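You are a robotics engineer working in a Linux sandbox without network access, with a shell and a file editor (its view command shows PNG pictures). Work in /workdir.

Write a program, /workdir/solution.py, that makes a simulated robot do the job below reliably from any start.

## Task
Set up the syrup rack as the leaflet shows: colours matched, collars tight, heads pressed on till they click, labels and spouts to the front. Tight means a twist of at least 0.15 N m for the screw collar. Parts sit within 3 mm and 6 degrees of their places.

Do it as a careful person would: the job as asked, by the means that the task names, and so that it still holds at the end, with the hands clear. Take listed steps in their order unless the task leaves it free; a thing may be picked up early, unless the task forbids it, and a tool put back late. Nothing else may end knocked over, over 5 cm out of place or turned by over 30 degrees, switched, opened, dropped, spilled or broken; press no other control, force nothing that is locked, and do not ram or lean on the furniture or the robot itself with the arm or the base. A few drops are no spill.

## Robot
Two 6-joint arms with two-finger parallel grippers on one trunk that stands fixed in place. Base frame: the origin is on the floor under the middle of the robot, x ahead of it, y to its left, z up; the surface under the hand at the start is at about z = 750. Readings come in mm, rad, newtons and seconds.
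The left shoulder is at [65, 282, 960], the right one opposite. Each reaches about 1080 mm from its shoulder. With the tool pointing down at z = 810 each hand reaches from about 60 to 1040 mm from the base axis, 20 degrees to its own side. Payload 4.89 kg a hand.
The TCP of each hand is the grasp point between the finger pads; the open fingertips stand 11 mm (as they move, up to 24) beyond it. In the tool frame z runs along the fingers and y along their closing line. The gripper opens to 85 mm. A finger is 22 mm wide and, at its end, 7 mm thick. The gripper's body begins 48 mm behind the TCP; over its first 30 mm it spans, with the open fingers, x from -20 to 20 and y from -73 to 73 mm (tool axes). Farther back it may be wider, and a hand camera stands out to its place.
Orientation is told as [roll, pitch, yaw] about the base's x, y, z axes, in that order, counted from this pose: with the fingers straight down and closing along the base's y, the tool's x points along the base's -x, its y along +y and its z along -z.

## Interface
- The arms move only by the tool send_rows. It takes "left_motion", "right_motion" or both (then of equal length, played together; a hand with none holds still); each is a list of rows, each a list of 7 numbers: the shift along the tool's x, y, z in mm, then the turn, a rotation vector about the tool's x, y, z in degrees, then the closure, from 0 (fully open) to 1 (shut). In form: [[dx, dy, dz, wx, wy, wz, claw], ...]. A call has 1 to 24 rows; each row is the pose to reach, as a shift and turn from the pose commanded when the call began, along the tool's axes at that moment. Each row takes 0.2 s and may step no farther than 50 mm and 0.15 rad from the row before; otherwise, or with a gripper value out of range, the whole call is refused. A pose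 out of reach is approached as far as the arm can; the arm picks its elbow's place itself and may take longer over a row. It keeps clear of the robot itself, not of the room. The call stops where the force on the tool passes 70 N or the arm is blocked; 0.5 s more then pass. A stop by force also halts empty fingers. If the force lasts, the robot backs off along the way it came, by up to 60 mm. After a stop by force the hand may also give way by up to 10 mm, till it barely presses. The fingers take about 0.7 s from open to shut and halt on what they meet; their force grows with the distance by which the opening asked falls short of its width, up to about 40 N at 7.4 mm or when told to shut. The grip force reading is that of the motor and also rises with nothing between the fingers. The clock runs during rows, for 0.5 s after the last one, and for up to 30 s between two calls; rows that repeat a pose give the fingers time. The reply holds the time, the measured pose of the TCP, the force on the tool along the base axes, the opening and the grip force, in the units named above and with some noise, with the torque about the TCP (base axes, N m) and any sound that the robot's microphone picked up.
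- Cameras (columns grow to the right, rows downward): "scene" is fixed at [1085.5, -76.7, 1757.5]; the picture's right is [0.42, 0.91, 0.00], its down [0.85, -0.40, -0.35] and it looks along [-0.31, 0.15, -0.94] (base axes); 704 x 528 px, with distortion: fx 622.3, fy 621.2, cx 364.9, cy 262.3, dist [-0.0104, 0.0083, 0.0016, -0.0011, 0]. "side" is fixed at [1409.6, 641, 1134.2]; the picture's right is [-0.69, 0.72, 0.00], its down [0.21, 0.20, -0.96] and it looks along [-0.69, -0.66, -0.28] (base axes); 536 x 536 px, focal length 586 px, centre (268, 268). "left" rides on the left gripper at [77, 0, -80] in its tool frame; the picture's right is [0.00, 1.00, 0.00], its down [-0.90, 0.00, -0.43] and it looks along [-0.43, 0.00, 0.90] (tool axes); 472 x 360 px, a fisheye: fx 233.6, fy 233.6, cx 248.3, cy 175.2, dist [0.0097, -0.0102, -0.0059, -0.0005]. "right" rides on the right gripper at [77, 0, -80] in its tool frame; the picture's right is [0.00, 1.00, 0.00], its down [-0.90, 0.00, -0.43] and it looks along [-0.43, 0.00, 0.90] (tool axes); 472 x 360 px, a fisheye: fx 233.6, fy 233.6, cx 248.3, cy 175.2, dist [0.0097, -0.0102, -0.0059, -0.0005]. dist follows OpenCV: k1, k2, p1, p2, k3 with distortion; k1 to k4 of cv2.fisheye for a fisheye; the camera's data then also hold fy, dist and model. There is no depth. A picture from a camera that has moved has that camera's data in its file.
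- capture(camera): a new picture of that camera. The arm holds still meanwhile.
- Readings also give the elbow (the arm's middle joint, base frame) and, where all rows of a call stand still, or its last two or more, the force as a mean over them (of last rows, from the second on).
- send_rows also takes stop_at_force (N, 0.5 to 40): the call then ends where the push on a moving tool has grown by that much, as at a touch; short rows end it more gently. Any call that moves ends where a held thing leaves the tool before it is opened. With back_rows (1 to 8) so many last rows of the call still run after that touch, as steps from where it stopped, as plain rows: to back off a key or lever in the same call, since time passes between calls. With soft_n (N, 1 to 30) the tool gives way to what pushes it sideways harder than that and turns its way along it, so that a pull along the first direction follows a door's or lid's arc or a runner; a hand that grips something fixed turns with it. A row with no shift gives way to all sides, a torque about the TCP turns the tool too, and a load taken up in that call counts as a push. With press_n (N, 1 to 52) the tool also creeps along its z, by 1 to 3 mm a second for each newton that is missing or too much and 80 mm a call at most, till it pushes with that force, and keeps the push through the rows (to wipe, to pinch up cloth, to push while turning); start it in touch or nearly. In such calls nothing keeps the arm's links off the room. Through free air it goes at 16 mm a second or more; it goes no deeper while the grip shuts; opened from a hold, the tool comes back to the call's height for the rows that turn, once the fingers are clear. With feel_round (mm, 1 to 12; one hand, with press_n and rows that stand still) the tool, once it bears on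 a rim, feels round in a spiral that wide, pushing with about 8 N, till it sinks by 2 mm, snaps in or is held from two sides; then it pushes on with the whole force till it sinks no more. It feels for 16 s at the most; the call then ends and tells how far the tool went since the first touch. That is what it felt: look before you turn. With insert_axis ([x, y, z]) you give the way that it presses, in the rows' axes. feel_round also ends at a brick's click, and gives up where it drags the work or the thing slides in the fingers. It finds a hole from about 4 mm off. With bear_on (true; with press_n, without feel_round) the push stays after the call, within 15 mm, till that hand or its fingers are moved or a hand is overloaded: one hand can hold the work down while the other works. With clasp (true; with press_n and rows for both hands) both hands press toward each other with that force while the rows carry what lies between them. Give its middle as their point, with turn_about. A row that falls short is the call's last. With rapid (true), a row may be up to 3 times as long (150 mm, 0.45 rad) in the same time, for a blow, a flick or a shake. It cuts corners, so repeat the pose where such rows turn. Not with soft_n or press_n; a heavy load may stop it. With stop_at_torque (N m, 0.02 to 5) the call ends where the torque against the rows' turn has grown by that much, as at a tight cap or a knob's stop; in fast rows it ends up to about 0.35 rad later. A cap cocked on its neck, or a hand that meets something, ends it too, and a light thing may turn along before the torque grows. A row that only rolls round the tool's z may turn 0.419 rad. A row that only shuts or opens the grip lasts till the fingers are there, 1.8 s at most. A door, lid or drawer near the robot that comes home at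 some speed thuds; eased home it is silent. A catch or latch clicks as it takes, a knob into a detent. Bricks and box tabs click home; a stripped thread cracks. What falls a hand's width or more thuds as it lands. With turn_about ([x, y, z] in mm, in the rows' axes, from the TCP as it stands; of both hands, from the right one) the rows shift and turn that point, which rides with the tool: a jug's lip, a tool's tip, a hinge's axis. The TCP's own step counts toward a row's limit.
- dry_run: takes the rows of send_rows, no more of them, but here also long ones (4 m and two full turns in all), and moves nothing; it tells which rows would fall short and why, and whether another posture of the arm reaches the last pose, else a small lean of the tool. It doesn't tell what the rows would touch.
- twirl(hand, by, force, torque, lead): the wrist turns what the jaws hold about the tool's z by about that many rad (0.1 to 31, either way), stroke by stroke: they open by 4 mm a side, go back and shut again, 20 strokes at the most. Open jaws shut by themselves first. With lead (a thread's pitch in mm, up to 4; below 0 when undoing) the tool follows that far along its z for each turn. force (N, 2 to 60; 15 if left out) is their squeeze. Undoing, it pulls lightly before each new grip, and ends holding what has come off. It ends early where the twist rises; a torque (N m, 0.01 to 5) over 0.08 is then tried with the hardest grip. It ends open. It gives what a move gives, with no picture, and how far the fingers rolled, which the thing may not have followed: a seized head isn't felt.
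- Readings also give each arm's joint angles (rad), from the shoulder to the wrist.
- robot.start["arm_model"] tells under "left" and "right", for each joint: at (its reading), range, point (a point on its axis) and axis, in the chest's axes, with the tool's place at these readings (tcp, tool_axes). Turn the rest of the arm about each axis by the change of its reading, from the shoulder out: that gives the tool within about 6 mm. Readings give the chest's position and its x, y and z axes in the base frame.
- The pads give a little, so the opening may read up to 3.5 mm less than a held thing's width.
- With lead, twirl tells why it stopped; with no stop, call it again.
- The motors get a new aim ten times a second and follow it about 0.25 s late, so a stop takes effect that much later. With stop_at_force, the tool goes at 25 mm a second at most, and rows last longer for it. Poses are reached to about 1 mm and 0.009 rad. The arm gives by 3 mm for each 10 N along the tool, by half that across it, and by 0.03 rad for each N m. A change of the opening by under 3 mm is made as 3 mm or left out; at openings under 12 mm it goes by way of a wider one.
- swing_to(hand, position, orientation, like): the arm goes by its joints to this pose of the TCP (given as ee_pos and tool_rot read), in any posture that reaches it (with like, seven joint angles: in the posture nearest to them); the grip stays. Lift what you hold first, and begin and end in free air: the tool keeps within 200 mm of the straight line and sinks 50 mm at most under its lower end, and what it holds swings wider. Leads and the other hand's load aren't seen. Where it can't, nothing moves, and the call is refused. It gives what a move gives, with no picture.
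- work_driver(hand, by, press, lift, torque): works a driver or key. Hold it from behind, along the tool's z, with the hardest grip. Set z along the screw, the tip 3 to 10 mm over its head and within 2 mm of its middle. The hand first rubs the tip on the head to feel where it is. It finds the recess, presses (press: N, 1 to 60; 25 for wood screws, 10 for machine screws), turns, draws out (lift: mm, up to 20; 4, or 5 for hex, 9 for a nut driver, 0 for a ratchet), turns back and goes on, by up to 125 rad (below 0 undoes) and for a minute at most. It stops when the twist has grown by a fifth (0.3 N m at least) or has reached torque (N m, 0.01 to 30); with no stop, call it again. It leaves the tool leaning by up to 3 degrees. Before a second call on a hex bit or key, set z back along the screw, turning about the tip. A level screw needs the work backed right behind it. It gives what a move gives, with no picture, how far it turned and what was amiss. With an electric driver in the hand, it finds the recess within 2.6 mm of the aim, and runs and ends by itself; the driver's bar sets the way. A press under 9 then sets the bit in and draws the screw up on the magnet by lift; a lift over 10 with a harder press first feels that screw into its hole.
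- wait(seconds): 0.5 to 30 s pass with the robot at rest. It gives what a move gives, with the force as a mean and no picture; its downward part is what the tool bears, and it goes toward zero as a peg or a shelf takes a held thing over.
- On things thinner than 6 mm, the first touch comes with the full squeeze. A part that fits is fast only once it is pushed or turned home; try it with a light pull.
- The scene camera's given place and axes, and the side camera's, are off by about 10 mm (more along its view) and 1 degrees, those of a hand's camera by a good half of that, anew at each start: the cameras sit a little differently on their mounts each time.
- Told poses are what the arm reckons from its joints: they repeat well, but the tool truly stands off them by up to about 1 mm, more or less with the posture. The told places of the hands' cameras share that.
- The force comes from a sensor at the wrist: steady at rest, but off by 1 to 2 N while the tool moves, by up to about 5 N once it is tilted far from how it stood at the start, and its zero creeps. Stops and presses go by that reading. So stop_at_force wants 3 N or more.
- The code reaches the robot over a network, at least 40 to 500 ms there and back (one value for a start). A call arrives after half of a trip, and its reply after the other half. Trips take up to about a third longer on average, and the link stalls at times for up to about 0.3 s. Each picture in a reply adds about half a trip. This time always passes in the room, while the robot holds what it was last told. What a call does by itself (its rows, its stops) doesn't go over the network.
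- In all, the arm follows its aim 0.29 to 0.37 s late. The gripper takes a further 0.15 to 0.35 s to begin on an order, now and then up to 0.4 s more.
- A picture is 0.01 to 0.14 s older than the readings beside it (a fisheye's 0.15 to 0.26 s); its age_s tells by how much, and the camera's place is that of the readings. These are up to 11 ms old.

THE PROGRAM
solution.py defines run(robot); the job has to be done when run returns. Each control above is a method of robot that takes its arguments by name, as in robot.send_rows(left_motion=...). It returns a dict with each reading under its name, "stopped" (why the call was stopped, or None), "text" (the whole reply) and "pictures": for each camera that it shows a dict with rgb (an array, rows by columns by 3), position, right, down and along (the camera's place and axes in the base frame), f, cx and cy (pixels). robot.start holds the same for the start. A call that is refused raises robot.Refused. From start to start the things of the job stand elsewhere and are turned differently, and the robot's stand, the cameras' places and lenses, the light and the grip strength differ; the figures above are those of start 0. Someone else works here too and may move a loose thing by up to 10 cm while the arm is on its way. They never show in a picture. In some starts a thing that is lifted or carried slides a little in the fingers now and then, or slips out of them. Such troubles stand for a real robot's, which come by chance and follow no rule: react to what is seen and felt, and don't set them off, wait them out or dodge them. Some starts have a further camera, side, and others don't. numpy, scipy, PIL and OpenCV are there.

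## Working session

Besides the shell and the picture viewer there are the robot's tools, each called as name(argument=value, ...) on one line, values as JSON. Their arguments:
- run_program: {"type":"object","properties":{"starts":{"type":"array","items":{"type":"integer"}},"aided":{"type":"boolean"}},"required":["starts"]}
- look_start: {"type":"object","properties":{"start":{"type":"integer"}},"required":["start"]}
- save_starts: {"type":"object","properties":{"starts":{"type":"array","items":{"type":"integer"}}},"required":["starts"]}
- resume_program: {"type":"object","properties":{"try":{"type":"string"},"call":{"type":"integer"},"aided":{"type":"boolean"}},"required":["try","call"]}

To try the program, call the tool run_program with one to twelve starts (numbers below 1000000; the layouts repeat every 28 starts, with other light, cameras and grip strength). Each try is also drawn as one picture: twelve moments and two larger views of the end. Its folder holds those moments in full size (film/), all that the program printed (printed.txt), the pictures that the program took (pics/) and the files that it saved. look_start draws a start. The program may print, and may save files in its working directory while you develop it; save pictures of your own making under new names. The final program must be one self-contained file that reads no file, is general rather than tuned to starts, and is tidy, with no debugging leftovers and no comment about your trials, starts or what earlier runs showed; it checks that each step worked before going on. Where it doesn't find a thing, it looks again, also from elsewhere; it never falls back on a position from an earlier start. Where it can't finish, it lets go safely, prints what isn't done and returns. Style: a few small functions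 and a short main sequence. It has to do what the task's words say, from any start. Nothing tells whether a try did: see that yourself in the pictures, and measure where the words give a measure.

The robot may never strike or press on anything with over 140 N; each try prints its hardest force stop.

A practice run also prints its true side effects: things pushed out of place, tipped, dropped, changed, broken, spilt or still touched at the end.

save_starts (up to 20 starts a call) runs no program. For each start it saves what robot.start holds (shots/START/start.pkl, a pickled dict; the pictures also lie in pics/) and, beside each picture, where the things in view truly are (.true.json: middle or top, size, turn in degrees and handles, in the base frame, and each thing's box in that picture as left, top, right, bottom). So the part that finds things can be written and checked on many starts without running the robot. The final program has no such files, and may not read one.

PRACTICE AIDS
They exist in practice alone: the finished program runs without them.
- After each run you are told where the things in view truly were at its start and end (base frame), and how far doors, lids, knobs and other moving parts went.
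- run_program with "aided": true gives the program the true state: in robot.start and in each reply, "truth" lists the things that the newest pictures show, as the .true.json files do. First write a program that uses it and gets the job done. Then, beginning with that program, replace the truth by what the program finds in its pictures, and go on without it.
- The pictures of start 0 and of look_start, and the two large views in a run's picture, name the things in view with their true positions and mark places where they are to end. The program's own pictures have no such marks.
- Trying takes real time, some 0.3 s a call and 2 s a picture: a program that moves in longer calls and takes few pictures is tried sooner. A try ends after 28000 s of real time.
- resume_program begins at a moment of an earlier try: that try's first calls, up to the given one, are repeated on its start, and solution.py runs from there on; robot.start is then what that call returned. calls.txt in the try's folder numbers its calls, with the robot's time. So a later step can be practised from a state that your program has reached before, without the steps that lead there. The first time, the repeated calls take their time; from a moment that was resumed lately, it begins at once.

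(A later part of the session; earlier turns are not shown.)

```bash
cd /workdir; cat src/60_hand.py src/70_looking.py
```

```text
# ---------------------------------------------------------------- moving a hand

OPEN = 85.0
OVERHEAD = TABLE + 185  # a hand and its load stay above this while they travel
SLOPES = np.array([Z] + [Z + slope * turn(Z, angle)[:3, 0] for slope in (0.3, 0.7) for angle in circle(45)])


class Trouble(Exception):
    """A step did not go as planned; it may go better after another look."""


def between(start, end, step):
    """Poses along the straight way, no more than step mm and a small turn apart."""
    way = np.r_[end[:3, 3] - start[:3, 3], six_of(end @ inv(start))[3:]]
    count = int(max(length(way[:3]) / step, length(way[3:]) / (0.003 * step))) + 1
    poses = [nudge(way * k / count) @ shift(*-start[:3, 3]) @ start for k in range(1, count + 1)]
    return [shift(*start[:3, 3]) @ pose for pose in poses]


class Hand:
    def __init__(self, robot, side, scene):
        self.robot, self.side, self.scene, self.reply = robot, side, scene, robot.start
        self.opening = self.parting = OPEN  # the opening asked for now, and the one that frees the load
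        self.camera_error = np.zeros(6)
        self.load = self.hold = self.manner = None  # the thing in the fingers, its pose in the tool's frame, how it is held
        self.origin = self.goal = None  # where that was taken from, and where it is to go
        self.other = None

    @property
    def pose(self):
        return tool_pose(self.side, self.reply)

    @property
    def width(self):
        return self.reply[self.side + "_gripper_width"]

    @property
    def push(self):
        return self.reply[self.side + "_wrist_force"][2]

    def send(self, poses, **options):
        """Goes through these poses and comes to rest; tells whether something stopped it."""
        poses, start = [*poses, *[poses[-1]] * 3], self.pose
        for first in range(0, len(poses), 20):
            rows = [[*six_of(inv(start) @ pose) * np.repeat([1, 180 / np.pi], 3), 1 - self.opening / OPEN]
                    for pose in poses[first:first + 20]]
            self.reply = self.robot.send_rows(**{self.side + "_motion": np.array(rows).tolist()}, **options)
            start = poses[min(first + 20, len(poses)) - 1]
            self.mind_load()
            if self.reply["stopped"]:
                return True
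            if "out of reach" in self.reply["text"]:
                raise Trouble(f"the {self.side} hand fell short of its aim")
        return False

    def mind_load(self):
        if self.load:
            self.load.pose = self.pose @ self.hold
            self.load.fast |= self.load.kind == "head" and "snap" in (self.reply.get("heard") or "")
            if self.width < 3 or "left the tool" in (self.reply["stopped"] or ""):
                lost, self.load, self.opening = self.load, None, self.parting
                over_goal = length((lost.place - self.goal[:3, 3])[:2]) < 15
                lost.pose = self.goal if over_goal else shift(z=TABLE) @ resting(lost.shape, [lost.pose])[0]
                lost.sure, lost.fell = lost.fast, not lost.fast
                raise Trouble(f"the {lost} slipped out of the fingers")

    def glide(self, pose, step=25):
        if self.send(between(self.pose, pose, step)):
            raise Trouble(f"the {self.side} hand was stopped on its way")

    def settle_at(self, pose):
        self.glide(pose, 15)
        if length(self.pose[:3, 3] - pose[:3, 3]) > 0.3:
            self.glide(pose)

    def feel(self, pose, force, step=1.5):
        """Goes there slowly, unless it touches something; tells whether it did."""
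        step = max(step, length(pose[:3, 3] - self.pose[:3, 3]) / 16)
        return self.send(between(self.pose, pose, step), stop_at_force=force)

    def spread(self, opening):
        self.opening = opening
        self.send([self.pose])

    def let_go(self):
        self.load = None
        self.spread(self.parting)

    def look(self):
        picture = self.robot.capture(camera=self.side)["pictures"][self.side]
        return View(picture, robot_balls(self.reply), self.camera_error)

    def gap(self, points):
        """The distance from each point to this arm."""
        middles, radii = body_balls(self.side, backward(self.side, self.pose), self.width)
        return (cdist(points.reshape(-1, 3), middles) - radii).min(1).reshape(points.shape[:-1])

    def clearance(self, joints, opening, things, floor=TABLE, empty=False):
        """For each posture, the least gap between the arm with its load and these things or the floor."""
        extra = CAMERA_BALLS
        if self.load and not empty:
            extra = np.r_[extra, np.c_[apply(self.hold, self.load.shape.balls[:, :3]), self.load.shape.balls[:, 3]]]
        middles, radii = body_balls(self.side, joints, opening, extra)
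        return (np.min([middles[..., 2] - floor] + [thing.gap(middles) for thing in things], 0) - radii).min(-1)

    def ascent(self, pose, opening, things):
        """Postures that lead up from there on the clearest slope, and the index from which they are overhead."""
        ways = np.tile(pose, (len(SLOPES), 32, 1, 1))
        ways[..., :3, 3] += SLOPES[:, None] * np.arange(0, 480, 15)[:, None]
        best, least = None, np.inf
        for slope, way, joints in zip(SLOPES, ways, backward(self.side, ways)):
            sound = np.r_[True, (joint_room(joints[1:]) > -0.05) & (np.abs(np.diff(joints, axis=0)).max(1) < 0.5), False]
            joints = joints[:sound.argmin()]
            overhead = self.clearance(joints, opening, [], OVERHEAD) > 0
            if overhead.any():
                first = overhead.argmax()
                gaps = self.clearance(joints[:first + 1], opening, things)
                cost = np.mean(np.maximum(15 - gaps, 0) ** 2) + 4 * length(slope) + max(first + 8 - len(joints), 0)
                if self.load:  # it is best not carried along the table's front edge
                    cost += max(way[first, 0, 3] - self.scene.rack.place[0] - 40, 0) / 25
                if cost < least:
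                    best, least = (joints, first), cost
        if best is None:
            raise Trouble(f"the {self.side} hand has no way up")
        return best

    def route(self, pose):
        """Postures that lead there over the things on the table."""
        if joint_room(backward(self.side, pose)) < -0.05:
            raise Trouble(f"the {self.side} hand can't reach where it has to go")
        things, opening = [self.other, *self.scene.besides(self.load)], self.width if self.load else self.opening
        (up, first), (down, last) = (self.ascent(end, opening, things) for end in (self.pose, pose))
        for more in range(0, 16, 3):
            up_part, down_part = up[:first + more + 1], down[:last + more + 1]
            across = np.linspace(up_part[-1], down_part[-1], 2 + int(np.abs(up_part[-1] - down_part[-1]).max() / 0.02))
            gaps = self.clearance(across, opening, things, OVERHEAD - 50)
            if gaps.min() > min(25, gaps[0] - 2, gaps[-1] - 2):
                return np.concatenate([up_part, across, down_part[::-1]])
        raise Trouble(f"the {self.side} hand has no clear way")

    def travel(self, pose):
        way = self.route(pose)
        poses = forward(self.side, way)[0]
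        turned = Rotation.from_matrix(np.swapaxes(poses[:-1, :3, :3], 1, 2) @ poses[1:, :3, :3]).magnitude()
        rows = np.r_[0, np.cumsum(np.maximum(length(np.diff(poses[:, :3, 3], axis=0)) / 38, turned / 0.12) + 1e-9)]
        paces = np.minimum(1, 0.35 * np.arange(1, int(rows[-1]) + 5))
        paces = np.cumsum(np.minimum(paces, paces[::-1]))
        postures = np.array([np.interp(paces * rows[-1] / paces[-1], rows, joint) for joint in way.T]).T
        if self.send(list(forward(self.side, postures)[0])):
            raise Trouble(f"the {self.side} hand was stopped on its way")

# ---------------------------------------------------------------- looking

# For the right hand, mirrored for the left: the spot in view, and the heading, lean and length of the line of sight.
SURVEY = [((700, -300), 0, 25, 440), ((740, -280), 80, 30, 470), ((720, -260), 150, 10, 430),
          ((660, -260), 0, 0, 430), ((720, -300), -80, 30, 470), ((760, -20), 20, 18, 425)]
PARKED = np.array([420, -520, 1130])


def viewpoint(target, heading, lean, distance):
    """The pose of the tool whose camera has the target a little above the middle of its picture."""
    return shift(*target) @ turn(Z, heading) @ turn(Y, -lean) @ shift(z=distance) @ turn(Y, 15) @ DOWN @ shift(-77, 0, 80)


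def survey(hand):
    views, mirror = [], SIDES[hand.side]
    for spot, heading, lean, distance in SURVEY:
        hand.travel(viewpoint(np.r_[spot, TABLE] * mirror, heading * mirror[1], lean, distance))
        views.append(hand.look())
    return views


def look_around(hand, target, count, distance):
    """Pictures of the target from sides as different as the arm can reach."""
    poses = np.array([viewpoint(target, *way, distance) for way in grid(circle(20), (15, 25, 38))])
    joints, things = backward(hand.side, poses), hand.scene.besides(hand.load)
    usable = joint_room(joints) > 0.05
    usable[usable] = hand.clearance(joints[usable], OPEN, things, TABLE + 110) > 25
    poses = poses[usable]
    eyes = apply(poses, np.array([[77, 0, -80]]))[:, 0]
    chosen, views = [int(length(eyes - hand.pose[:3, 3]).argmin())] if len(poses) else [], []
    while 0 < len(chosen) < count:
        chosen.append(int(length(eyes[:, None] - eyes[chosen]).min(1).argmax()))
    for k in sorted(set(chosen), key=lambda k: joints[usable][k, 5]):
        hand.travel(poses[k])
        views.append(hand.look())
    return views


def park(hand):
    pose = shift(*PARKED * SIDES[hand.side]) @ DOWN
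    if length(hand.pose[:3, 3] - pose[:3, 3]) > 20:
        hand.travel(pose)


def alone(hand):
    """Gets the other hand out of this one's way."""
    park(hand.other)
    return hand


class Cell:
    """The robot's two hands and what they know of the table."""

    def __init__(self, robot):
        self.robot, self.scene = robot, Scene()
        self.hands = right, left = [Hand(robot, side, self.scene) for side in SIDES]
        right.other, left.other = left, right

    def holder(self, thing):
        return next((hand for hand in self.hands if hand.load is thing), None)

    def free_hands(self, place):
        return sorted((hand for hand in self.hands if not hand.load),
                      key=lambda hand: length(ARM_BASE * SIDES[hand.side] - place))

    def look_at(self, place, count, distance):
        return look_around(alone(self.free_hands(place)[0]), place, count, distance)

    def get_to_know(self):
        scene, views = self.scene, []
        for hand in self.hands:
            hand.glide(shift(z=60) @ hand.pose)
        for hand in self.hands:
            own = survey(alone(hand))
            hand.camera_error = calibrate(own)
            views += own
        for thing in (scene.leaflet, scene.board, scene.rack, *scene.flasks.values()):
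            scene.find(thing, views)
        if scene.board.sure:
            views += self.look_at(scene.board.place + 45 * scene.board.pose[:3, 0], 3, 290)
        for thing in scene.things:
            if thing.kind in SMALL:
                scene.find(thing, views)
        for thing in scene.things:
            if thing.sure and not thing.faces_known:
                scene.find_front(thing, views)
        scene.map_room(views)
        return True

    def hints(self, thing, views, tried):
        """Places worth a close look: where the thing was last, then what resembles it in ever more pictures."""
        if thing.pose is not None:
            yield thing.place
        hands = self.free_hands(Z if thing.pose is None else thing.place)
        for hand in [None] * bool(views) + hands:
            views += survey(alone(hand)) if hand else []
            for _ in range(3 if hand is hands[-1] else 1):
                pose, rating = self.scene.locate(thing, views, True, avoid=tried)
                if rating < (HINT if hand is hands[-1] else SEEN):
                    break
                yield pose[:3, 3]

    def look_for(self, thing):
        scene, views, tried, finds = self.scene, [], [], []
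        for place in self.hints(thing, views, tried):
            close = self.look_at(place, 4, 240 + 1.4 * thing.shape.girth)
            views += close
            if thing.kind in SMALL:
                scene.find(scene.board, views)
            pose, rating = scene.locate(thing, close, True, place, tried)
            again = thing.kind in SMALL and rating > HINT and thing.is_at(pose)
            finds.append((pose, rating * (1.25 if again else 1), close))
            tried.append(place)
            if finds[-1][1] > CLEAR:
                break
        pose, rating, close = max(finds, key=lambda find: find[1], default=(None, 0, None))
        if rating < SEEN:
            raise Trouble(f"the {thing} is nowhere to be seen")
        scene.adopt(thing, pose, close)
        if not thing.faces_known:
            scene.find_front(thing, views)

    def know(self, thing):
        """Makes sure that the thing's pose is known, and which side is its front."""
        if self.holder(thing):
            return
        if not thing.sure:
            self.look_for(thing)
        if not thing.faces_known and upright(thing):
            self.scene.find_front(thing, self.look_at(thing.place, 4, 260))


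def refit(view, things, others, reach):
    """The motion that lays these things, as one, on the picture's edges, and how well it shows them then."""
    first, *riders = things
    freedom = STANDING.copy() if upright(first) else FREE / 10
    freedom[5] *= 1e-3 if first.kind in ("pump", "collar") else 1
    motion = fit(first, first.pose, [view], others, freedom, reach, riders=riders) @ inv(first.pose)
    return motion, rate([thing.at(motion @ thing.pose) for thing in things], [view], others)


def confirm(scene, view, things):
    """Refits things that sit together to a new picture; it is trouble if that covers their place but doesn't show them."""
    if view.shows(view.project(apply(things[0].pose, things[0].shape.edges[:, 0]))).mean() < 0.1:
        return None
    tight, loose = (refit(view, things, scene.besides(*things), reach) for reach in (1.5, 5))
    motion, rating = loose if loose[1] > max(tight[1] + 0.06, CLEAR) else tight
    doubted, least = scene.rack if things[0].home else things[0], 0.42 if things[0] is scene.rack else 0.27
    if rating > least:
        for thing in things if upright(things[0]) else ():
            thing.pose = motion @ thing.pose
    elif not doubted.vouched or (doubted is scene.rack and rating < least / 2):  # else it is put down to glare
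        doubted.sure = False
        raise Trouble(f"the {things[0]} is not where it was")
    return rating


def sight_head(view, head, others=()):
    """Measures where a head is and how it is turned, at the height that it is taken to have; gives its rating."""
    poses = head.pose @ np.array(turns(range(-24, 25, 4)))
    poses = poses[np.argmax(np.divide(*evidence(head, poses, [view], list(others), 1.2)))], head.pose
    fits = [head.at(fit(head, pose, [view], list(others), STANDING / 4, 3)) for pose in poses]
    ratings = [rate([each], [view], others) for each in fits]
    head.pose = fits[int(ratings[0] < ratings[1] + 0.04)].pose
    return max(ratings)
```

```bash
cd /workdir; cat src/80_handling.py src/85_moves.py
```

```text
# ---------------------------------------------------------------- choosing grips and places

STANDOFF = 75


def grips(rolls, leans, points, backs, cost=0):
    """Poses of the tool in a thing's frame that come at a point of it, each with a cost for hanging back."""
    return [(shift(*point) @ turn(Z, roll) @ turn(Y, lean) @ DOWN @ shift(z=-back), cost + (back - backs[0]) / 8)
            for roll, lean, point, back in itertools.product(rolls, leans, points, backs)]


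class Manner:
    """How a thing is taken: the widths between the pads, the opening to come with, the lift that frees it, the grips."""

    def __init__(self, widths, opening, lift, ways, low=False, snug=False):
        self.widths, self.opening, self.lift = widths, opening, lift
        self.low, self.snug = low, snug  # the fingertips have to skim the ground; the thing itself may be in their way
        self.grips, self.costs = map(np.array, zip(*ways))


def head_grips(leans, back):
    """The spout must lie between the fingers, and is best turned away from the camera, where it would hide the stem."""
    return [way for rolls, cost in (((242, 255, 270, 285, 298), 0), ((62, 118), 1), ((75, 90, 105), 3))
            for way in grips(rolls, leans, [3 * Z], [back], cost)]


def both_ways(*leans):
    return [sign * lean for lean in leans for sign in (1, -1)]


LEANS = range(-90, 91, 15)
BY_TOP = {
    "flask": Manner((46, 54), 68, 45, grips(circle(90), LEANS, (32 * Z, 8 * Z), (0, 8, 15)), snug=True),
    "pump": Manner((12, 20), 40, 135, grips(circle(15), range(-30, 31, 10), [-3 * Z], [22])
                   + grips(circle(15), both_ways(45, 60, 75), [5 * Z], [18], 8)),
    "collar": Manner((31, 39), 54, 35, grips(circle(15), range(-20, 21, 10), [0 * Z], [17])),
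    "head": Manner((21, 29), 46, 35, head_grips(range(-30, 31, 10), 19)),
    "rack": Manner((16, 24), 42, 20, grips((90, 270), range(-20, 21, 10), (-35 * X, 35 * X), [20])),
}
ANYHOW = {  # less exact grips, good enough to move a thing that has fallen over or is hemmed in
    "flask": [Manner((46, 73), 79, 45, grips([roll for roll in circle(15) if roll % 90], LEANS,
                                             (32 * Z, 8 * Z, -20 * Z), (0, 8), 12), snug=True)],
    "pump": [Manner((12, 20), 40, 40, grips(circle(15), both_ways(45, 65, 85, 105, 125), [-30 * Z], [19]))],
    "collar": [Manner((31, 39), 54, 30, grips(circle(15), both_ways(30, 45, 60, 90, 120), [4 * Z], [18]))],
    "head": [Manner((21, 29), 46, 30, head_grips(both_ways(45, 60), 17)),
             Manner((21, 29), 40, 30, [(turn(X, 90) @ grip, cost)
                                       for grip, cost in grips((0, 180), circle(15), [0 * Z], (20, 24))]),
             Manner((47, 57), 64, 30, grips(both_ways(13, 167), range(-120, 121, 15), [4 * Z - 14 * Y], [19], 3), low=True),
             Manner((14, 22), 38, 30, grips(circle(15), both_ways(105, 120, 135, 150, 165), [-8 * Z], [21]))],
}


def pinches(thing):
    """The last resort for a small thing in a tight corner: from any side that has room, however the thing lies."""
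    points = apply(thing.pose, np.array([0 * Z, thing.shape.edges[:, 0].mean(0)])) - thing.place
    level = inv(thing.pose) @ shift(*thing.place)
    ways = [(level @ shift(*point[:2]) @ turn(Z, roll) @ turn(Y, lean) @ turn(X, side) @ DOWN @ shift(z=-19), abs(side) / 5)
            for point, roll, lean, side in itertools.product(points, circle(15), [0, *both_ways(8, 16, 30, 45, 60)],
                                                             [0, *both_ways(10, 20)])]
    return [Manner((12, opening - 3), opening, 25, ways, snug=True) for opening in (42, 66)]


def awkwardness(hand, poses, manner, things, floor=TABLE):
    """For each pose of the tool, a cost for its tilt and for nearness to things and the arm's limits; inf if too near."""
    stations = np.stack([poses @ shift(z=-back) for back in (0, 18, 42, STANDOFF)]
                        + [shift(z=share * manner.lift) @ poses for share in (0.4, 1)], 1)
    joints = backward(hand.side, stations)
    room, gap = joint_room(joints).min(1), np.full(len(poses), -1.0)
    room[np.abs(joints - joints[:, :1]).max((1, 2)) > 1] = -1
    if (room > 0).any():
        gap[room > 0] = hand.clearance(joints[room > 0], manner.opening, things, floor, empty=True).min(1)
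    tilt = np.degrees(np.arccos(np.clip(-poses[:, 2, 2], -1, 1)))
    cost = np.maximum(9 - gap, 0) ** 2 / 6 + np.maximum(0.3 - room, 0) * 15 + tilt / 20 + (tilt / 45) ** 3
    return np.where(gap > 1, cost, np.inf)


def plan(cell, thing, goals, costs, manners):
    """The best hand, manner, grip and goal for bringing the thing to one of the goals; None if there is no way."""
    others, floor, best, least = cell.scene.besides(thing), TABLE + 7 * (thing.kind == "flask"), None, np.inf
    for manner, hand in itertools.product(manners, cell.hands):
        poses = thing.pose @ manner.grips
        failures = sum(np.abs((poses - failed) * [1, 1, 1, 0.01]).max((1, 2)) < 0.3 for failed in thing.failed_grips)
        at_start = manner.costs + awkwardness(hand, poses, manner, others + [thing] * manner.snug, floor) + 10 * failures
        usable = [k for k in np.argsort(at_start)[:120] if at_start[k] < least]
        for goal, cost in zip(goals, costs):
            if usable and cost + at_start.min() < least:
                total = cost + at_start[usable] + awkwardness(hand, goal @ manner.grips[usable], manner, others, floor)
                if total.min() < least:
                    best, least = (hand, manner, manner.grips[usable[total.argmin()]], goal), total.min()
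    return best


def pocket(scene, colour):
    return scene.rack.pose @ shift(POCKETS[colour], 0, IN_POCKET)


def seat(scene, part, colour):
    """The part's pose on what stands in that colour's pocket, turned like the rack."""
    below = [thing for thing in scene.stack(colour) if thing is not part]
    height = pocket(scene, colour)[2, 3] + SEATS[part.kind]
    return shift(*below[-1].place[:2], height) @ turn(Z, heading_of(scene.rack.pose))


def attitudes(thing):
    """How the thing may be set aside: upright unless it is a pump; if it has fallen over, on its side or as it lies."""
    leans = (90, -90, 0) if tilt_of(thing.pose) > 135 else (0,) if tilt_of(thing.pose) > 65 else ()
    return [np.eye(4)] * (thing.kind != "pump") + [thing.attitude @ turn(Y, lean) for lean in leans]


def free_spots(scene, thing, attitude=np.eye(4)):
    """Poses in which the thing could wait on the bare table or the board, with costs; best turned as it has not yet been."""
    rests = resting(thing.shape, turns(circle(30)) @ attitude)
    spots = GROUND[::5, ::5].reshape(-1, 3)
    spots = spots[scene.room_at(spots) >= 48]
    if thing.kind in SMALL and scene.board.pose is not None:
        spots = np.r_[spots, apply(scene.board.pose, grid(range(20, 96, 25), range(-75, 76, 25), [0]))]
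    gaps = np.min([other.gap(spots + 10 * Z) for other in scene.besides(thing, scene.board)]
                  + [other.gap(spots + 120 * Z) for other in scene.besides(thing)], 0)
    spots, gaps, chosen = spots[gaps > 55], gaps[gaps > 55], {}
    for mirror in SIDES.values():
        costs = (np.maximum(130 - gaps, 0) / 15 + length(spots - scene.rack.place) / 200
                 + np.maximum(length((spots - ARM_BASE * mirror)[:, :2]) - 740, 0) / 20)
        chosen.update({k: min(costs[k], chosen.get(k, np.inf)) for k in np.argsort(costs)[:30:5]})
    as_before = sum(((rests * pose)[:, :3, :3].sum((1, 2)) > 2.3 for pose in thing.stuck_in), np.zeros(len(rests)))
    costs = np.add.outer(list(chosen.values()), 6 * as_before)
    return [shift(*spots[k]) @ rest for k in chosen for rest in rests], costs.ravel()


def easiest(hand, goals, costs):
    """The goal to which the hand can best bring its load; None if there is none."""
    if len(goals):
        total = costs + awkwardness(hand, np.array(goals) @ inv(hand.hold), hand.manner, hand.scene.besides(hand.load))
        return goals[total.argmin()] if np.isfinite(total.min()) else None


def from_above(cell, pose, manner, things):
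    """The hand that best reaches that place with its fingers straight down, and the tool's pose for it."""
    poses = pose @ np.array(turns(circle(15))) @ DOWN
    costs = np.array([awkwardness(hand, poses, manner, things) + length(hand.pose[:3, 3] - pose[:3, 3]) / 50
                      - poses[:, :3, 0] @ hand.pose[:3, 0] for hand in cell.hands])
    if np.isinf(costs.min()):
        raise Trouble("no hand reaches the flask from above")
    which, k = np.unravel_index(costs.argmin(), costs.shape)
    return cell.hands[which], poses[k]

# ---------------------------------------------------------------- taking and placing

LATTICE = grid(range(-3, 4), range(-3, 4)) @ [[1, 0, 0], [0.5, 0.866, 0]]
SPIRAL = LATTICE[np.argsort(length(LATTICE))[:37]]
POCKET_DEPTH = 28


def stand_by(hand, pose, opening):
    """Goes to where the fingers point at that pose from a little way off."""
    hand.opening = hand.parting = opening
    alone(hand).travel(pose @ shift(z=-STANDOFF))


def leave(hand, distance=STANDOFF):
    hand.let_go()
    hand.glide(hand.pose @ shift(z=-distance), 15)


def close_on(hand, thing, manner, grip, goal):
    """Comes in from the stand-off and shuts the fingers, which have to find the thing's width."""
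    hand.glide(thing.pose @ grip @ shift(z=15 - STANDOFF))
    touched = hand.feel(thing.pose @ grip, 6, 5)
    if not touched:
        hand.settle_at(thing.pose @ grip)
        if manner.low and hand.feel(shift(z=-10) @ hand.pose, 4, 1):
            hand.glide(shift(z=2.5) @ hand.pose)
            grip = inv(thing.pose) @ hand.pose
        hand.spread(0)
    if touched or not manner.widths[0] < hand.width < manner.widths[1]:
        thing.sure = False
        thing.failed_grips.append(thing.pose @ grip)
        thing.missed_at += [thing.place] * (hand.width < 3)
        leave(hand)
        raise Trouble(f"the fingers did not get the {thing}")
    hand.load, hand.hold, hand.manner, hand.origin, hand.goal = thing, inv(grip), manner, thing.pose, goal
    thing.vouched = False


def fetch(cell, thing, goals, costs, manners):
    """Picks the thing up so that it can be brought to one of the goals; gives the hand, or None if there is no way."""
    chosen, planned = plan(cell, thing, goals, costs, manners), thing.place
    if chosen:
        hand, manner, grip, goal = chosen
        try:
            stand_by(hand, thing.pose @ grip, manner.opening)
        except Trouble:
            thing.failed_grips.append(thing.pose @ grip)
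            raise
        confirm(hand.scene, hand.look(), [thing])
        if length(planned - thing.place) > 6:
            raise Trouble(f"the {thing} has shifted")
        close_on(hand, thing, manner, grip, goal)
        hand.glide(shift(z=manner.lift) @ hand.pose, 15)
        return hand


def stand_aside(cell, thing):
    """Stands the thing upright on a free spot; failing that it moves it there as it lies, or else a neighbour."""
    thing.stuck_in.append(thing.pose)
    options = [(length(each.place - thing.place), each, attitude, [BY_TOP[each.kind], *ANYHOW[each.kind]])
               for each in cell.scene.things if each.kind in ANYHOW and each.sure and not each.home
               for attitude in attitudes(each)]
    if thing.kind in SMALL:
        options.append((90, thing, thing.attitude, pinches(thing)))
    for distance, each, attitude, manners in sorted(options, key=lambda option: option[0]):
        hand = distance < 200 and fetch(cell, each, *free_spots(cell.scene, each, attitude), manners)
        if hand:
            return set_down(hand, hand.goal)
    thing.sure = False
    raise Trouble(f"no hand has a free grip on the {thing}")


def take(cell, thing, goals):
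    """Gets the thing into a hand that can bring it to one of the goals; gives the hand and that goal."""
    hand, costs, manner = cell.holder(thing), np.zeros(len(goals)), BY_TOP[thing.kind]
    if hand:
        goal = easiest(hand, goals, costs)
        if goal is not None and hand.manner is manner:
            hand.goal = goal
            return alone(hand), goal
        put_away(hand)
    else:
        hand = fetch(cell, thing, goals, costs, [manner])
        if hand:
            return hand, hand.goal
        stand_aside(cell, thing)
    raise Trouble(f"the {thing} has to be taken anew")


def lower(hand, goal, start, beyond):
    """Brings the load straight down from that height over its goal till it touches; tells how high it is then."""
    hand.settle_at(shift(z=start) @ goal @ inv(hand.hold))
    if not hand.feel(shift(z=-start - beyond) @ hand.pose, 16 if hand.load.kind == "rack" else 5):
        hand.glide(shift(z=start + beyond) @ hand.pose, 15)
        hand.scene.rack.sure = hand.load is hand.scene.rack
        raise Trouble(f"there is nothing under the {hand.load}")
    return hand.load.place[2] - goal[2, 3]


def gauge(hand, goal, start, aside, rim):
    """Touches the rim beside the load's place, of known height, and so feels how far the load has slid in the fingers."""
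    height = lower(hand, shift(*aside * hand.pose[:3, 1]) @ goal, start, 0)
    hand.load.pose = shift(z=rim - height) @ hand.load.pose
    hand.hold = inv(hand.pose) @ hand.load.pose


def feel_in(hand, goal, start, sunk, offsets):
    """Lowers the load at spots round about its goal; tells whether it got below the height sunk at one of them."""
    for offset in offsets:
        height = lower(hand, shift(*offset) @ goal, start, 5.5)
        if height < sunk:
            return True
        start = min(start, height + 3)
    return False


def insert(hand, goal, start, sunk, pitch, under):
    """Lowers the load into its place. If it meets a rim, a look makes sure of what is under it before it feels about."""
    part, before = hand.load, under[0].place
    if feel_in(hand, goal, start, sunk, pitch * SPIRAL[:7 if part.kind == "head" else 1]):
        return
    hand.glide(shift(z=goal[2, 3] + start - part.place[2]) @ hand.pose, 15)
    confirm(hand.scene, hand.look(), under)
    goal = shift(*under[0].place - before) @ goal
    if part.kind == "flask":
        gauge(hand, goal, start, 9, POCKET_DEPTH)
        start = POCKET_DEPTH + 4
    if not feel_in(hand, goal, start, sunk, pitch * SPIRAL):
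        put_away(hand)
        raise Trouble(f"the {part} does not go into its place")


def set_down(hand, goal):
    thing, in_stand = hand.load, hand.load.kind == "pump" and tilt_of(goal) < 10
    start = 145 if in_stand else 60 if thing.kind == "flask" else 30
    hand.travel(shift(z=start + 5) @ goal @ inv(hand.hold))
    if in_stand:
        feel_in(hand, goal, start, 30, 1.5 * SPIRAL)
    lower(hand, goal, min(start, thing.place[2] - goal[2, 3] + 2), 14)
    leave(hand)
    thing.pose, thing.sure = goal, False


def put_away(hand):
    """Sets the load down where it is safe and out of the way, or else where it came from."""
    thing = hand.load
    if thing.fast:
        return leave(hand)
    goal = None if thing.kind in ("rack", "pump") else easiest(hand, *free_spots(hand.scene, thing))
    set_down(alone(hand), hand.origin if goal is None else goal)


def empty_hands(cell, keep=None):
    for hand in cell.hands:
        if hand.load and (hand.load is not keep or keep.fast):
            put_away(hand)
```

```bash
cd /workdir; cat src/90_job.py; cat dev/sub.py dev/build.py
```

```text
# ---------------------------------------------------------------- the steps of the leaflet
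# Each step does the next thing that is needed, and answers True once it finds its work done.

LOOSE = 5  # how much higher a collar sits before it is screwed on
ON_STEM = 11  # how much higher a head is when the rim of its skirt rests on the stem
TWIST = 0.28


def right_flask(cell, colour):
    flask = cell.scene.flasks[colour]
    empty_hands(cell)
    cell.know(cell.scene.rack)
    cell.know(flask)
    return upright(flask) or stand_aside(cell, flask)


def reach_shortfall(racks):
    """For each pose of the rack: by how much (mm) its farthest pocket lies beyond the easy reach of a hand."""
    pockets = apply(racks, grid(list(POCKETS.values()), [0], [0]))
    right, left = (length((pockets - ARM_BASE * mirror)[..., :2]).max(-1) for mirror in SIDES.values())
    return np.maximum(np.maximum(right - 875, left - 850), 0)


def rack_places(scene):
    """Poses for the rack, best first: better within reach of both hands, on bare table and near to where it stands."""
    rack = scene.rack
    ways = grid(np.arange(-160, 161, 8), np.arange(-160, 161, 8), np.arange(-90, 91, 6))
    poses = np.array([shift(x, y) @ rack.pose @ turn(Z, angle) for x, y, angle in ways])
    outline = grid(np.linspace(-115, 115, 13), [-43, 0, 43], [0])
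    shortfall, room = reach_shortfall(poses), scene.room_at(apply(poses, outline)).min(1)
    costs = shortfall / 4 + length(ways[:, :2]) / 100 + np.abs(ways[:, 2]) / 90 + np.maximum(20 - room, 0) / 10
    usable, found = (room >= 10) & (shortfall < reach_shortfall(rack.pose) - 10), []
    for k in np.argsort(np.where(usable, costs, np.inf))[:min(600, usable.sum())]:
        way = apply(np.array(between(rack.pose, poses[k], 30)), outline) + 12 * Z
        if len(found) < 20 and min(other.gap(way[len(way) // 3:]).min() for other in scene.besides(rack)) > 8:
            found.append(k)
    return poses[found], costs[found]


def set_up_rack(cell):
    """Brings the rack within reach of both hands, unless it is so already."""
    rack = cell.scene.rack
    empty_hands(cell)
    cell.know(rack)
    poses, costs = rack_places(cell.scene) if reach_shortfall(rack.pose) > 10 else ([], [])
    hand = fetch(cell, rack, poses, costs, [BY_TOP["rack"]])
    if not hand:
        return True
    hand.glide(shift(z=20) @ hand.goal @ inv(hand.hold), 15)
    lower(hand, hand.goal, 16, 8)
    release(hand, hand.goal, [rack])


def sits(part, goal, slack=3):
    """Whether the part is at its goal, or not yet all the way down."""
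    off = part.place - goal[:3, 3]
    return length(off[:2]) < 6 and -6 < off[2] < 16 and tilt_of(part.pose) < slack


def release(hand, goal, *groups):
    """Lets the load go at its goal, and looks whether it and the things with it are as they should be."""
    part = hand.load
    leave(hand)
    part.pose = goal
    view = hand.look()
    try:
        for things in groups:
            confirm(hand.scene, view, things)
    except Trouble:
        part.sure = part.fast
        raise


def seat_flask(cell, colour):
    scene, flask = cell.scene, cell.scene.flasks[colour]
    empty_hands(cell, flask)
    cell.know(scene.rack)
    cell.know(flask)
    goal, held = pocket(scene, colour), cell.holder(flask)
    flask.home = not held and sits(flask, goal) and abs(heading_of(inv(goal) @ flask.pose)) < 12
    if flask.home:
        return True
    if not held and not upright(flask):
        return stand_aside(cell, flask)
    hand, goal = take(cell, flask, [goal])
    hand.travel(shift(z=110) @ goal @ inv(hand.hold))
    under = [scene.rack, *scene.riders()]
    confirm(scene, hand.look(), under)
    insert(hand, pocket(scene, colour), 80, 12, 1.4, under)
    release(hand, pocket(scene, colour), under, [flask])


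def bring(cell, part, colour, rise, spins):
    """Takes the part and holds it over its flask; gives the hand and the part's goal as measured from there."""
    scene = cell.scene
    aim = seat(scene, part, colour)
    hand, goal = take(cell, part, [aim @ spin for spin in spins])
    hand.travel(shift(z=rise) @ goal @ inv(hand.hold))
    confirm(scene, hand.look(), scene.stack(colour))
    return hand, seat(scene, part, colour) @ inv(aim) @ goal


def is_home(cell, part, colour):
    empty_hands(cell, part)
    cell.know(cell.scene.rack)
    cell.know(part)
    part.home = part.fast or (not cell.holder(part) and sits(part, seat(cell.scene, part, colour), 12))
    return part.home


def insert_pump(cell, colour):
    pump = cell.scene.pumps[colour]
    if is_home(cell, pump, colour):
        return True
    hand, goal = bring(cell, pump, colour, 150, turns(circle(30)))
    under = cell.scene.stack(colour)
    insert(hand, goal, 140, 30, 1.5, under)
    release(hand, goal, under + [pump])


def put_on_collar(cell, collar, colour):
    hand, goal = bring(cell, collar, colour, 80, turns(circle(30)))
    under = cell.scene.stack(colour)
    insert(hand, goal, 66, 30, 1.5, under)
    height = collar.place[2] - goal[2, 3]
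    if height > LOOSE + 4:  # it has caught on the pump's shoulder, where it might tip
        feel_in(hand, shift(z=-height) @ collar.pose, height + 3, height - 5, 1.2 * np.roll(SPIRAL[:19], -1, 0))
    release(hand, shift(z=LOOSE) @ goal, under + [collar])


def tighten_collar(cell, collar, colour):
    scene = cell.scene
    goal = shift(z=LOOSE + 17) @ seat(scene, collar, colour)
    hand, pose = from_above(cell, goal, BY_TOP["collar"], scene.besides(collar))
    stand_by(hand, pose, BY_TOP["collar"].opening)
    confirm(scene, hand.look(), scene.stack(colour))
    pose[:2, 3] = collar.place[:2]
    if hand.feel(pose, 6, 5):
        leave(hand)
        raise Trouble(f"something is in the way over the {scene.flasks[colour]}")
    hand.reply = hand.robot.twirl(hand=hand.side, by=18, force=20, torque=TWIST, lead=3)
    collar.fast = "twist" in (hand.reply["stopped"] or "")
    leave(hand)
    collar.pose = seat(scene, collar, colour) @ shift(z=0 if collar.fast else LOOSE)
    confirm(scene, hand.look(), scene.stack(colour))


def fit_collar(cell, colour):
    collar = cell.scene.collars[colour]
    if not is_home(cell, collar, colour):
        return put_on_collar(cell, collar, colour)
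    return collar.fast or tighten_collar(cell, collar, colour)


def press(hand, force):
    """Presses straight down and eases off again."""
    free = hand.push
    hand.feel(shift(z=-30) @ hand.pose, min(force, 40), 2)
    if force > 40:
        hand.send([hand.pose] * 8, press_n=force)
    for _ in range(4):
        if hand.push > free + 3:
            hand.glide(shift(z=(hand.push - free) / 2.4) @ hand.pose, 8)


def aim_at_stem(hand, goal, colour):
    """Finds the stem's height by touch and then, from just above it, the head's place over it; gives the head's goal."""
    scene, head = hand.scene, hand.load
    gauge(hand, goal, ON_STEM + 15, 5, ON_STEM)
    hand.settle_at(shift(z=ON_STEM + 3) @ goal @ inv(hand.hold))
    view, (_, *under) = hand.look(), scene.stack(colour)
    sight_head(view, head)
    hand.hold = inv(hand.pose) @ head.pose
    motion, _ = refit(view, under, [head], 3)
    for thing in under:
        thing.pose = motion @ thing.pose
    return seat(scene, head, colour)


def face_front(hand, goal):
    """Turns the head in the fingers about its own axis till the spout points to the front."""
    head = hand.load
    hand.glide(head.pose @ turn(Z, heading_of(inv(head.pose) @ goal)) @ inv(hand.hold), 12)


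def check_head(hand, head, colour):
    """Lets the head go and looks whether it stays on its stem, and how it is turned."""
    if hand.load:
        leave(hand)
    head.pose = shift(*seat(hand.scene, head, colour)[:3, 3] + 6 * (not head.fast) * Z) @ turn(Z, heading_of(head.pose))
    if sight_head(hand.look(), head) < HINT and not head.fast:
        head.sure, head.home = False, False
        raise Trouble(f"the {head} did not stay on its stem")


def put_on_head(cell, head, colour):
    hand, goal = bring(cell, head, colour, 60, [np.eye(4)])
    goal = aim_at_stem(hand, goal, colour)
    insert(hand, goal, ON_STEM + 3, ON_STEM - 2.1, 1.0, cell.scene.stack(colour)[1:])
    sight_head(hand.look(), head)
    hand.hold = inv(hand.pose) @ head.pose
    face_front(hand, goal)
    press(hand, 40)
    check_head(hand, head, colour)


def press_head(cell, head, colour):
    """Presses on the head's top with the tips of the shut fingers, and feels whether it is then all the way down."""
    tips_on_top = shift(z=12 + 24) @ seat(cell.scene, head, colour)
    hand, home = from_above(cell, tips_on_top, BY_TOP["head"], cell.scene.besides(head))
    stand_by(hand, home, 0)
    for hard in (True, False):
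        touched = hand.feel(shift(z=-5) @ home, 5)
        if touched and hard:
            press(hand, 50)
            hand.glide(shift(z=5) @ hand.pose, 8)
    head.fast = touched and hand.pose[2, 3] - home[2, 3] < 2.5
    hand.glide(shift(z=STANDOFF - 15) @ home, 15)
    hand.spread(BY_TOP["head"].opening)
    check_head(hand, head, colour)


def turn_head(cell, head, colour):
    goal = seat(cell.scene, head, colour)
    hand, manner, grip, _ = plan(cell, head, [goal], [0], [BY_TOP["head"]]) or [None] * 4
    if hand is None:
        raise Trouble(f"no hand has a free grip on the {head}")
    stand_by(hand, head.pose @ grip, manner.opening)
    sight_head(hand.look(), head)
    if abs(heading_of(inv(goal) @ head.pose)) > 3:
        close_on(hand, head, manner, grip, goal)
        face_front(hand, goal)
        check_head(hand, head, colour)


def fit_head(cell, colour):
    head = cell.scene.heads[colour]
    if not is_home(cell, head, colour):
        return put_on_head(cell, head, colour)
    if not head.fast:
        return press_head(cell, head, colour)
    return abs(heading_of(inv(cell.scene.rack.pose) @ head.pose)) < 3.5 or turn_head(cell, head, colour)


def clear_hands(cell):
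    empty_hands(cell)
    for hand in cell.hands:
        park(hand)
    return True


# ---------------------------------------------------------------- the job

def persist(step, cell, *arguments):
    """Repeats the step till its work is done; tells whether that came about."""
    for _ in range(12):
        try:
            if step(cell, *arguments):
                return True
        except (Trouble, cell.robot.Refused) as trouble:
            print(f"Setback: {trouble}.")
    return False


def assemble(cell):
    for colour in COLOURS:
        persist(right_flask, cell, colour)
    persist(set_up_rack, cell)
    colours = COLOURS
    for step, part in ((seat_flask, "flask"), (insert_pump, "pump"), (fit_collar, "collar"), (fit_head, "head")):
        done = [colour for colour in colours if persist(step, cell, colour)]
        for colour in set(colours) - set(done):
            print(f"Not done: the {colour} set, from its {part} on.")
        colours = done


def run(robot):
    cell = Cell(robot)
    if persist(Cell.get_to_know, cell):
        assemble(cell)
    else:
        print("Not done: the whole rack, since the table could not be looked over.")
    if not persist(clear_hands, cell):
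        print("Not done: the hands are not clear.")
import os; os.chdir('/workdir')
def sub(f,a,b):
    import glob
    f=glob.glob('src/%s*'%f)[0] if '/' not in f else f
    s=open(f).read(); assert s.count(a)==1,(f,a,s.count(a)); open(f,'w').write(s.replace(a,b))
def cut(f,a,b,new):
    import glob
    f=glob.glob('src/%s*'%f)[0] if '/' not in f else f
    s=open(f).read(); i=s.index(a); j=s.index(b,i) if b else len(s); open(f,'w').write(s[:i]+new+s[j:])
import glob,sys
src=''.join(open(f).read() for f in sorted(glob.glob('/workdir/src/*.py')))
if 'final' not in sys.argv:
    src+='\n_LOUD="%s"\n_QUIET="%s"\n'%tuple(open('/workdir/dev/traced.txt').read().strip().split('\n'))+open('/workdir/dev/trace_tail.py').read()
    if len(sys.argv)>1: src+='\n_STAGE=dict(%s)\n'%sys.argv[1]+open('/workdir/dev/stage_tail.py').read()
open('/workdir/solution.py','w').write(src); compile(src,'solution.py','exec'); print(src.count('\n'),'lines')
```

```bash
cd /workdir; ls runs | tail -40; cat dev/rp.py; cat dev/mc2.py; cat dev/par.sh; cat dev/stage_tail.py
```

```text
025_start1052
026_start1003
026_start1016
026_start1023
026_start1027
026_start1032
026_start1036
026_start1049
026_start1052
026_start1057
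026_start150
026_start37
026_start67
027_start2000
027_start2001
027_start2002
027_start2003
027_start2004
027_start2005
027_start2006
027_start2007
027_start2008
027_start2009
027_start2010
027_start2011
028_start2001
028_start2004
029_start2004
030_start1101
030_start1102
030_start1104
030_start1105
030_start1108
030_start1109
030_start1110
030_start1112
030_start1116
030_start1120
030_start1121
030_start1122
# helpers for looking into a recorded try
exec(open('/workdir/dev/env.py').read())
import replay as RP
def rec(name):
    start,log=RP.recorded(name); return start,log
def view_at(log,k,err=np.zeros(6)):
    """k = call number (1-based) of a capture"""
    n,a,r=log[k-1]; assert n=='capture',n
    j=k-2
    while 'left_ee_pos' not in log[j][2]: j-=1
    p=r['pictures'][a['camera']]; p={**p,'rgb':cv2.imdecode(p['rgb'],1)}
    v=View(p,robot_balls(log[j][2]),err); v.read=log[j][2]; v.camera=a['camera']; v.truth=r.get('truth'); v.tool=tool_pose(a['camera'],v.read); return v
def cal(name,log):
    f=f'/workdir/cache/cal_{name}.pkl'
    if not os.path.exists(f):
        E={}
        for s in SIDES:
            ks=[k+1 for k,e in enumerate(log) if e[0]=='capture' and e[1]['camera']==s][:6]
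            E[s]=calibrate([view_at(log,k) for k in ks])
        pickle.dump(E,open(f,'wb'))
    return pickle.load(open(f,'rb'))
def cview(name,k):
    s,log=rec(name); E=cal(name,log); return view_at(log,k,E[log[k-1][1]['camera']])
def cell_at(name,k):
    """the program's state at the last snapshot up to call k"""
    sn=[x for x in pickle.load(open(f'/workdir/runs/{name}/snaps.pkl','rb')) if x[0]<=k][-1]
    c=Cell(types.SimpleNamespace(start={})); c.scene.room=sn[2]
    for t,d in zip(c.scene.things,sn[1]): vars(t).update(d)
    for h,d in zip(c.hands,sn[3]): vars(h).update(d); h.load=None if d['load'] is None else c.scene.things[d['load']]
    return c
def bench(s):
    out,T=pickle.load(open(f'/workdir/cache/bench/{s}.pkl','rb'))
    return [View({**p,'rgb':cv2.imdecode(p['rgb'],1)},robot_balls(r),e) for p,r,e in out],T
BENCH=sorted(int(os.path.basename(f)[:-4]) for f in glob.glob('/workdir/cache/bench/*.pkl'))
# a small part dropped somewhere along its carry: mc2.py PART FROM TO KIND
__name__='x'; _argv=None
import sys; _argv=sys.argv; sys.argv=sys.argv[:1]
exec(open('/workdir/dev/mc.py').read()); sys.argv=_argv
_sd=set_down
def set_down(h,goal):
    t=h.load; _sd(h,goal)
    if t.kind=='head' and 60<tilt_of(goal)<120:
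        rs=resting(t.shape,turns(circle(3),[84],(13,167))); r=rs[(rs*goal)[:,:3,:3].sum((1,2)).argmax()]
        low=apply(goal,t.shape.edges[:,0])[:,2].min(); t.pose=shift(*goal[:2,3],low)@r
def case(seed,kind):
    s,poses,room,_=layout(seed,''); R=np.random.default_rng(seed+999)
    POSE.update(right=shift(420,-520,1130)@DOWN,left=shift(420,520,1130)@DOWN); W.update(left=85,right=85); STAT.update(rows=0,log=[])
    c=Cell(types.SimpleNamespace(start={},Refused=KeyError,twirl=lambda **k:{'stopped':'twist'})); sc=c.scene; sc.room=room
    for t,p in zip(sc.things,poses): t.pose=p; t.sure=True
    for col in COLOURS: sc.flasks[col].pose=pocket(sc,col); sc.flasks[col].home=True
    if reach_shortfall(sc.rack.pose)>10:
        P,_=rack_places(types.SimpleNamespace(rack=sc.rack,room_at=sc.room_at,besides=lambda r:[t for t in sc.besides(r) if t.kind!='flask']))
        if len(P): sc.rack.pose=P[0]
    for col in COLOURS: sc.flasks[col].pose=pocket(sc,col)
    k=R.integers(3); col=COLOURS[k]
    for g in ('pump','collar','head'):
        for j,cc in enumerate(COLOURS):
            if g==kind and j>=k: break
            t=getattr(sc,g+'s')[cc]; t.pose=seat(sc,t,cc); t.home=True; t.fast=g!='pump'
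        if g==kind: break
    t=getattr(sc,kind+'s')[col]; a,b=t.place[:2].copy(),seat(sc,t,col)[:2,3]
    ways={'pump':turns([0],[85]),'collar':turns([0],[90,0,0]),'head':turns([0],[84],(13,167))+turns([0],[180,0])}[kind]
    rest=resting(t.shape,ways)[R.integers(len(ways))]
    for _ in range(500):
        xy=a+(b-a)*np.clip(R.uniform(-0.4,1.2),0,1)+R.normal(0,45,2)
        rel=apply(inv(sc.board.pose),np.r_[xy,TABLE][None])[0]; on=abs(rel[0])<125 and abs(rel[1])<115
        p=shift(*xy,TABLE+MAT*on)@turn(Z,R.uniform(0,360))@rest
        if clear(sc,t,p,1) and sc.room_at(p[:3,3])+on>0: break
    t.pose=p
    return c,t,col
if len(sys.argv)>3:
  kind=sys.argv[4]
  for seed in (range(int(sys.argv[2]),int(sys.argv[3])) if sys.argv[2]!='=' else eval(sys.argv[3]))[int(sys.argv[1])::2]:
    c,t,col=case(seed,kind); t0=time.time(); tag='tilt %3.0f board %s rack %s'%(tilt_of(t.pose),apply(inv(c.scene.board.pose),t.place[None])[0,:2].round(),apply(inv(c.scene.rack.pose),t.place[None])[0,:2].round())
    print=lambda *a:STAT['log'].append('PRINT '+' '.join(map(str,a)))
    ok=False; seen=[]
    for _ in range(12):
        try:
            if {'head':fit_head,'collar':fit_collar,'pump':insert_pump}[kind](c,col): ok=True; break
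        except Trouble as e:
            if 'free grip' in str(e): seen.append('NOGRIP'); break
            if 'anew' not in str(e): seen.append(str(e))
    del print
    print(seed,'OK  ' if ok else 'FAIL','%.0fs'%(time.time()-t0),tag,*dict.fromkeys(seen),'|',*[x for x in STAT['log'] if ':' in x or x.startswith(('gap','limit'))],flush=True)
#!/bin/bash
cd /workdir; export OMP_NUM_THREADS=1 OPENBLAS_NUM_THREADS=1; f=$1; shift
python3 $f 0 "$@" > /tmp/a.txt 2>&1 & python3 $f 1 "$@" > /tmp/b.txt 2>&1; wait; cat /tmp/a.txt /tmp/b.txt | tr -s ' '

# ================= development only: staged drops
_DONE = set(); _fetch = fetch
def fetch(cell, thing, goals, costs, manners):
    hand = _fetch(cell, thing, goals, costs, manners)
    R = _ST.setdefault('rng', np.random.default_rng(int(abs(cell.scene.rack.place.sum()) * 1000)))
    if hand and manners[0] is BY_TOP[thing.kind] and len(manners) == 1 and thing.kind in _STAGE and id(thing) not in _DONE:
        _DONE.add(id(thing))
        if R.uniform() < _STAGE[thing.kind]:
            _say('STAGED drop of', thing)
            a = R.uniform(0, 6.3); s = R.uniform(0.1, 0.8)
            way = hand.route(shift(z=150 if thing.kind == 'pump' else 110 if thing.kind == 'flask' else 70) @ hand.goal @ inv(hand.hold))
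            pose = forward(hand.side, way[int(s * len(way))])[0]
            hand.travel(pose)
            hand.glide(hand.pose @ turn(np.array([np.cos(a), np.sin(a), 0]), R.uniform(0, 10)))
            load, hand.load = hand.load, None
            hand.spread(hand.parting + 10); hand.spread(0); hand.load = load; hand.mind_load()
    return hand
```

```bash
cd /workdir; ls runs/*2001*/ | head -30; ls runs/027*2001*/film
```

```text
runs/027_start2001/:
calls.txt
film
film.png
pics
printed.txt
solution.py

runs/028_start2001/:
calls.txt
film
film.png
pics
printed.txt
rec.pkl
snaps.pkl
solution.py
trace.txt
00_0s.png
01_46s.png
02_74s.png
03_168s.png
04_239s.png
05_339s.png
06_424s.png
07_582s.png
08_933s.png
09_1215s.png
10_1347s.png
11_1531s.png
```

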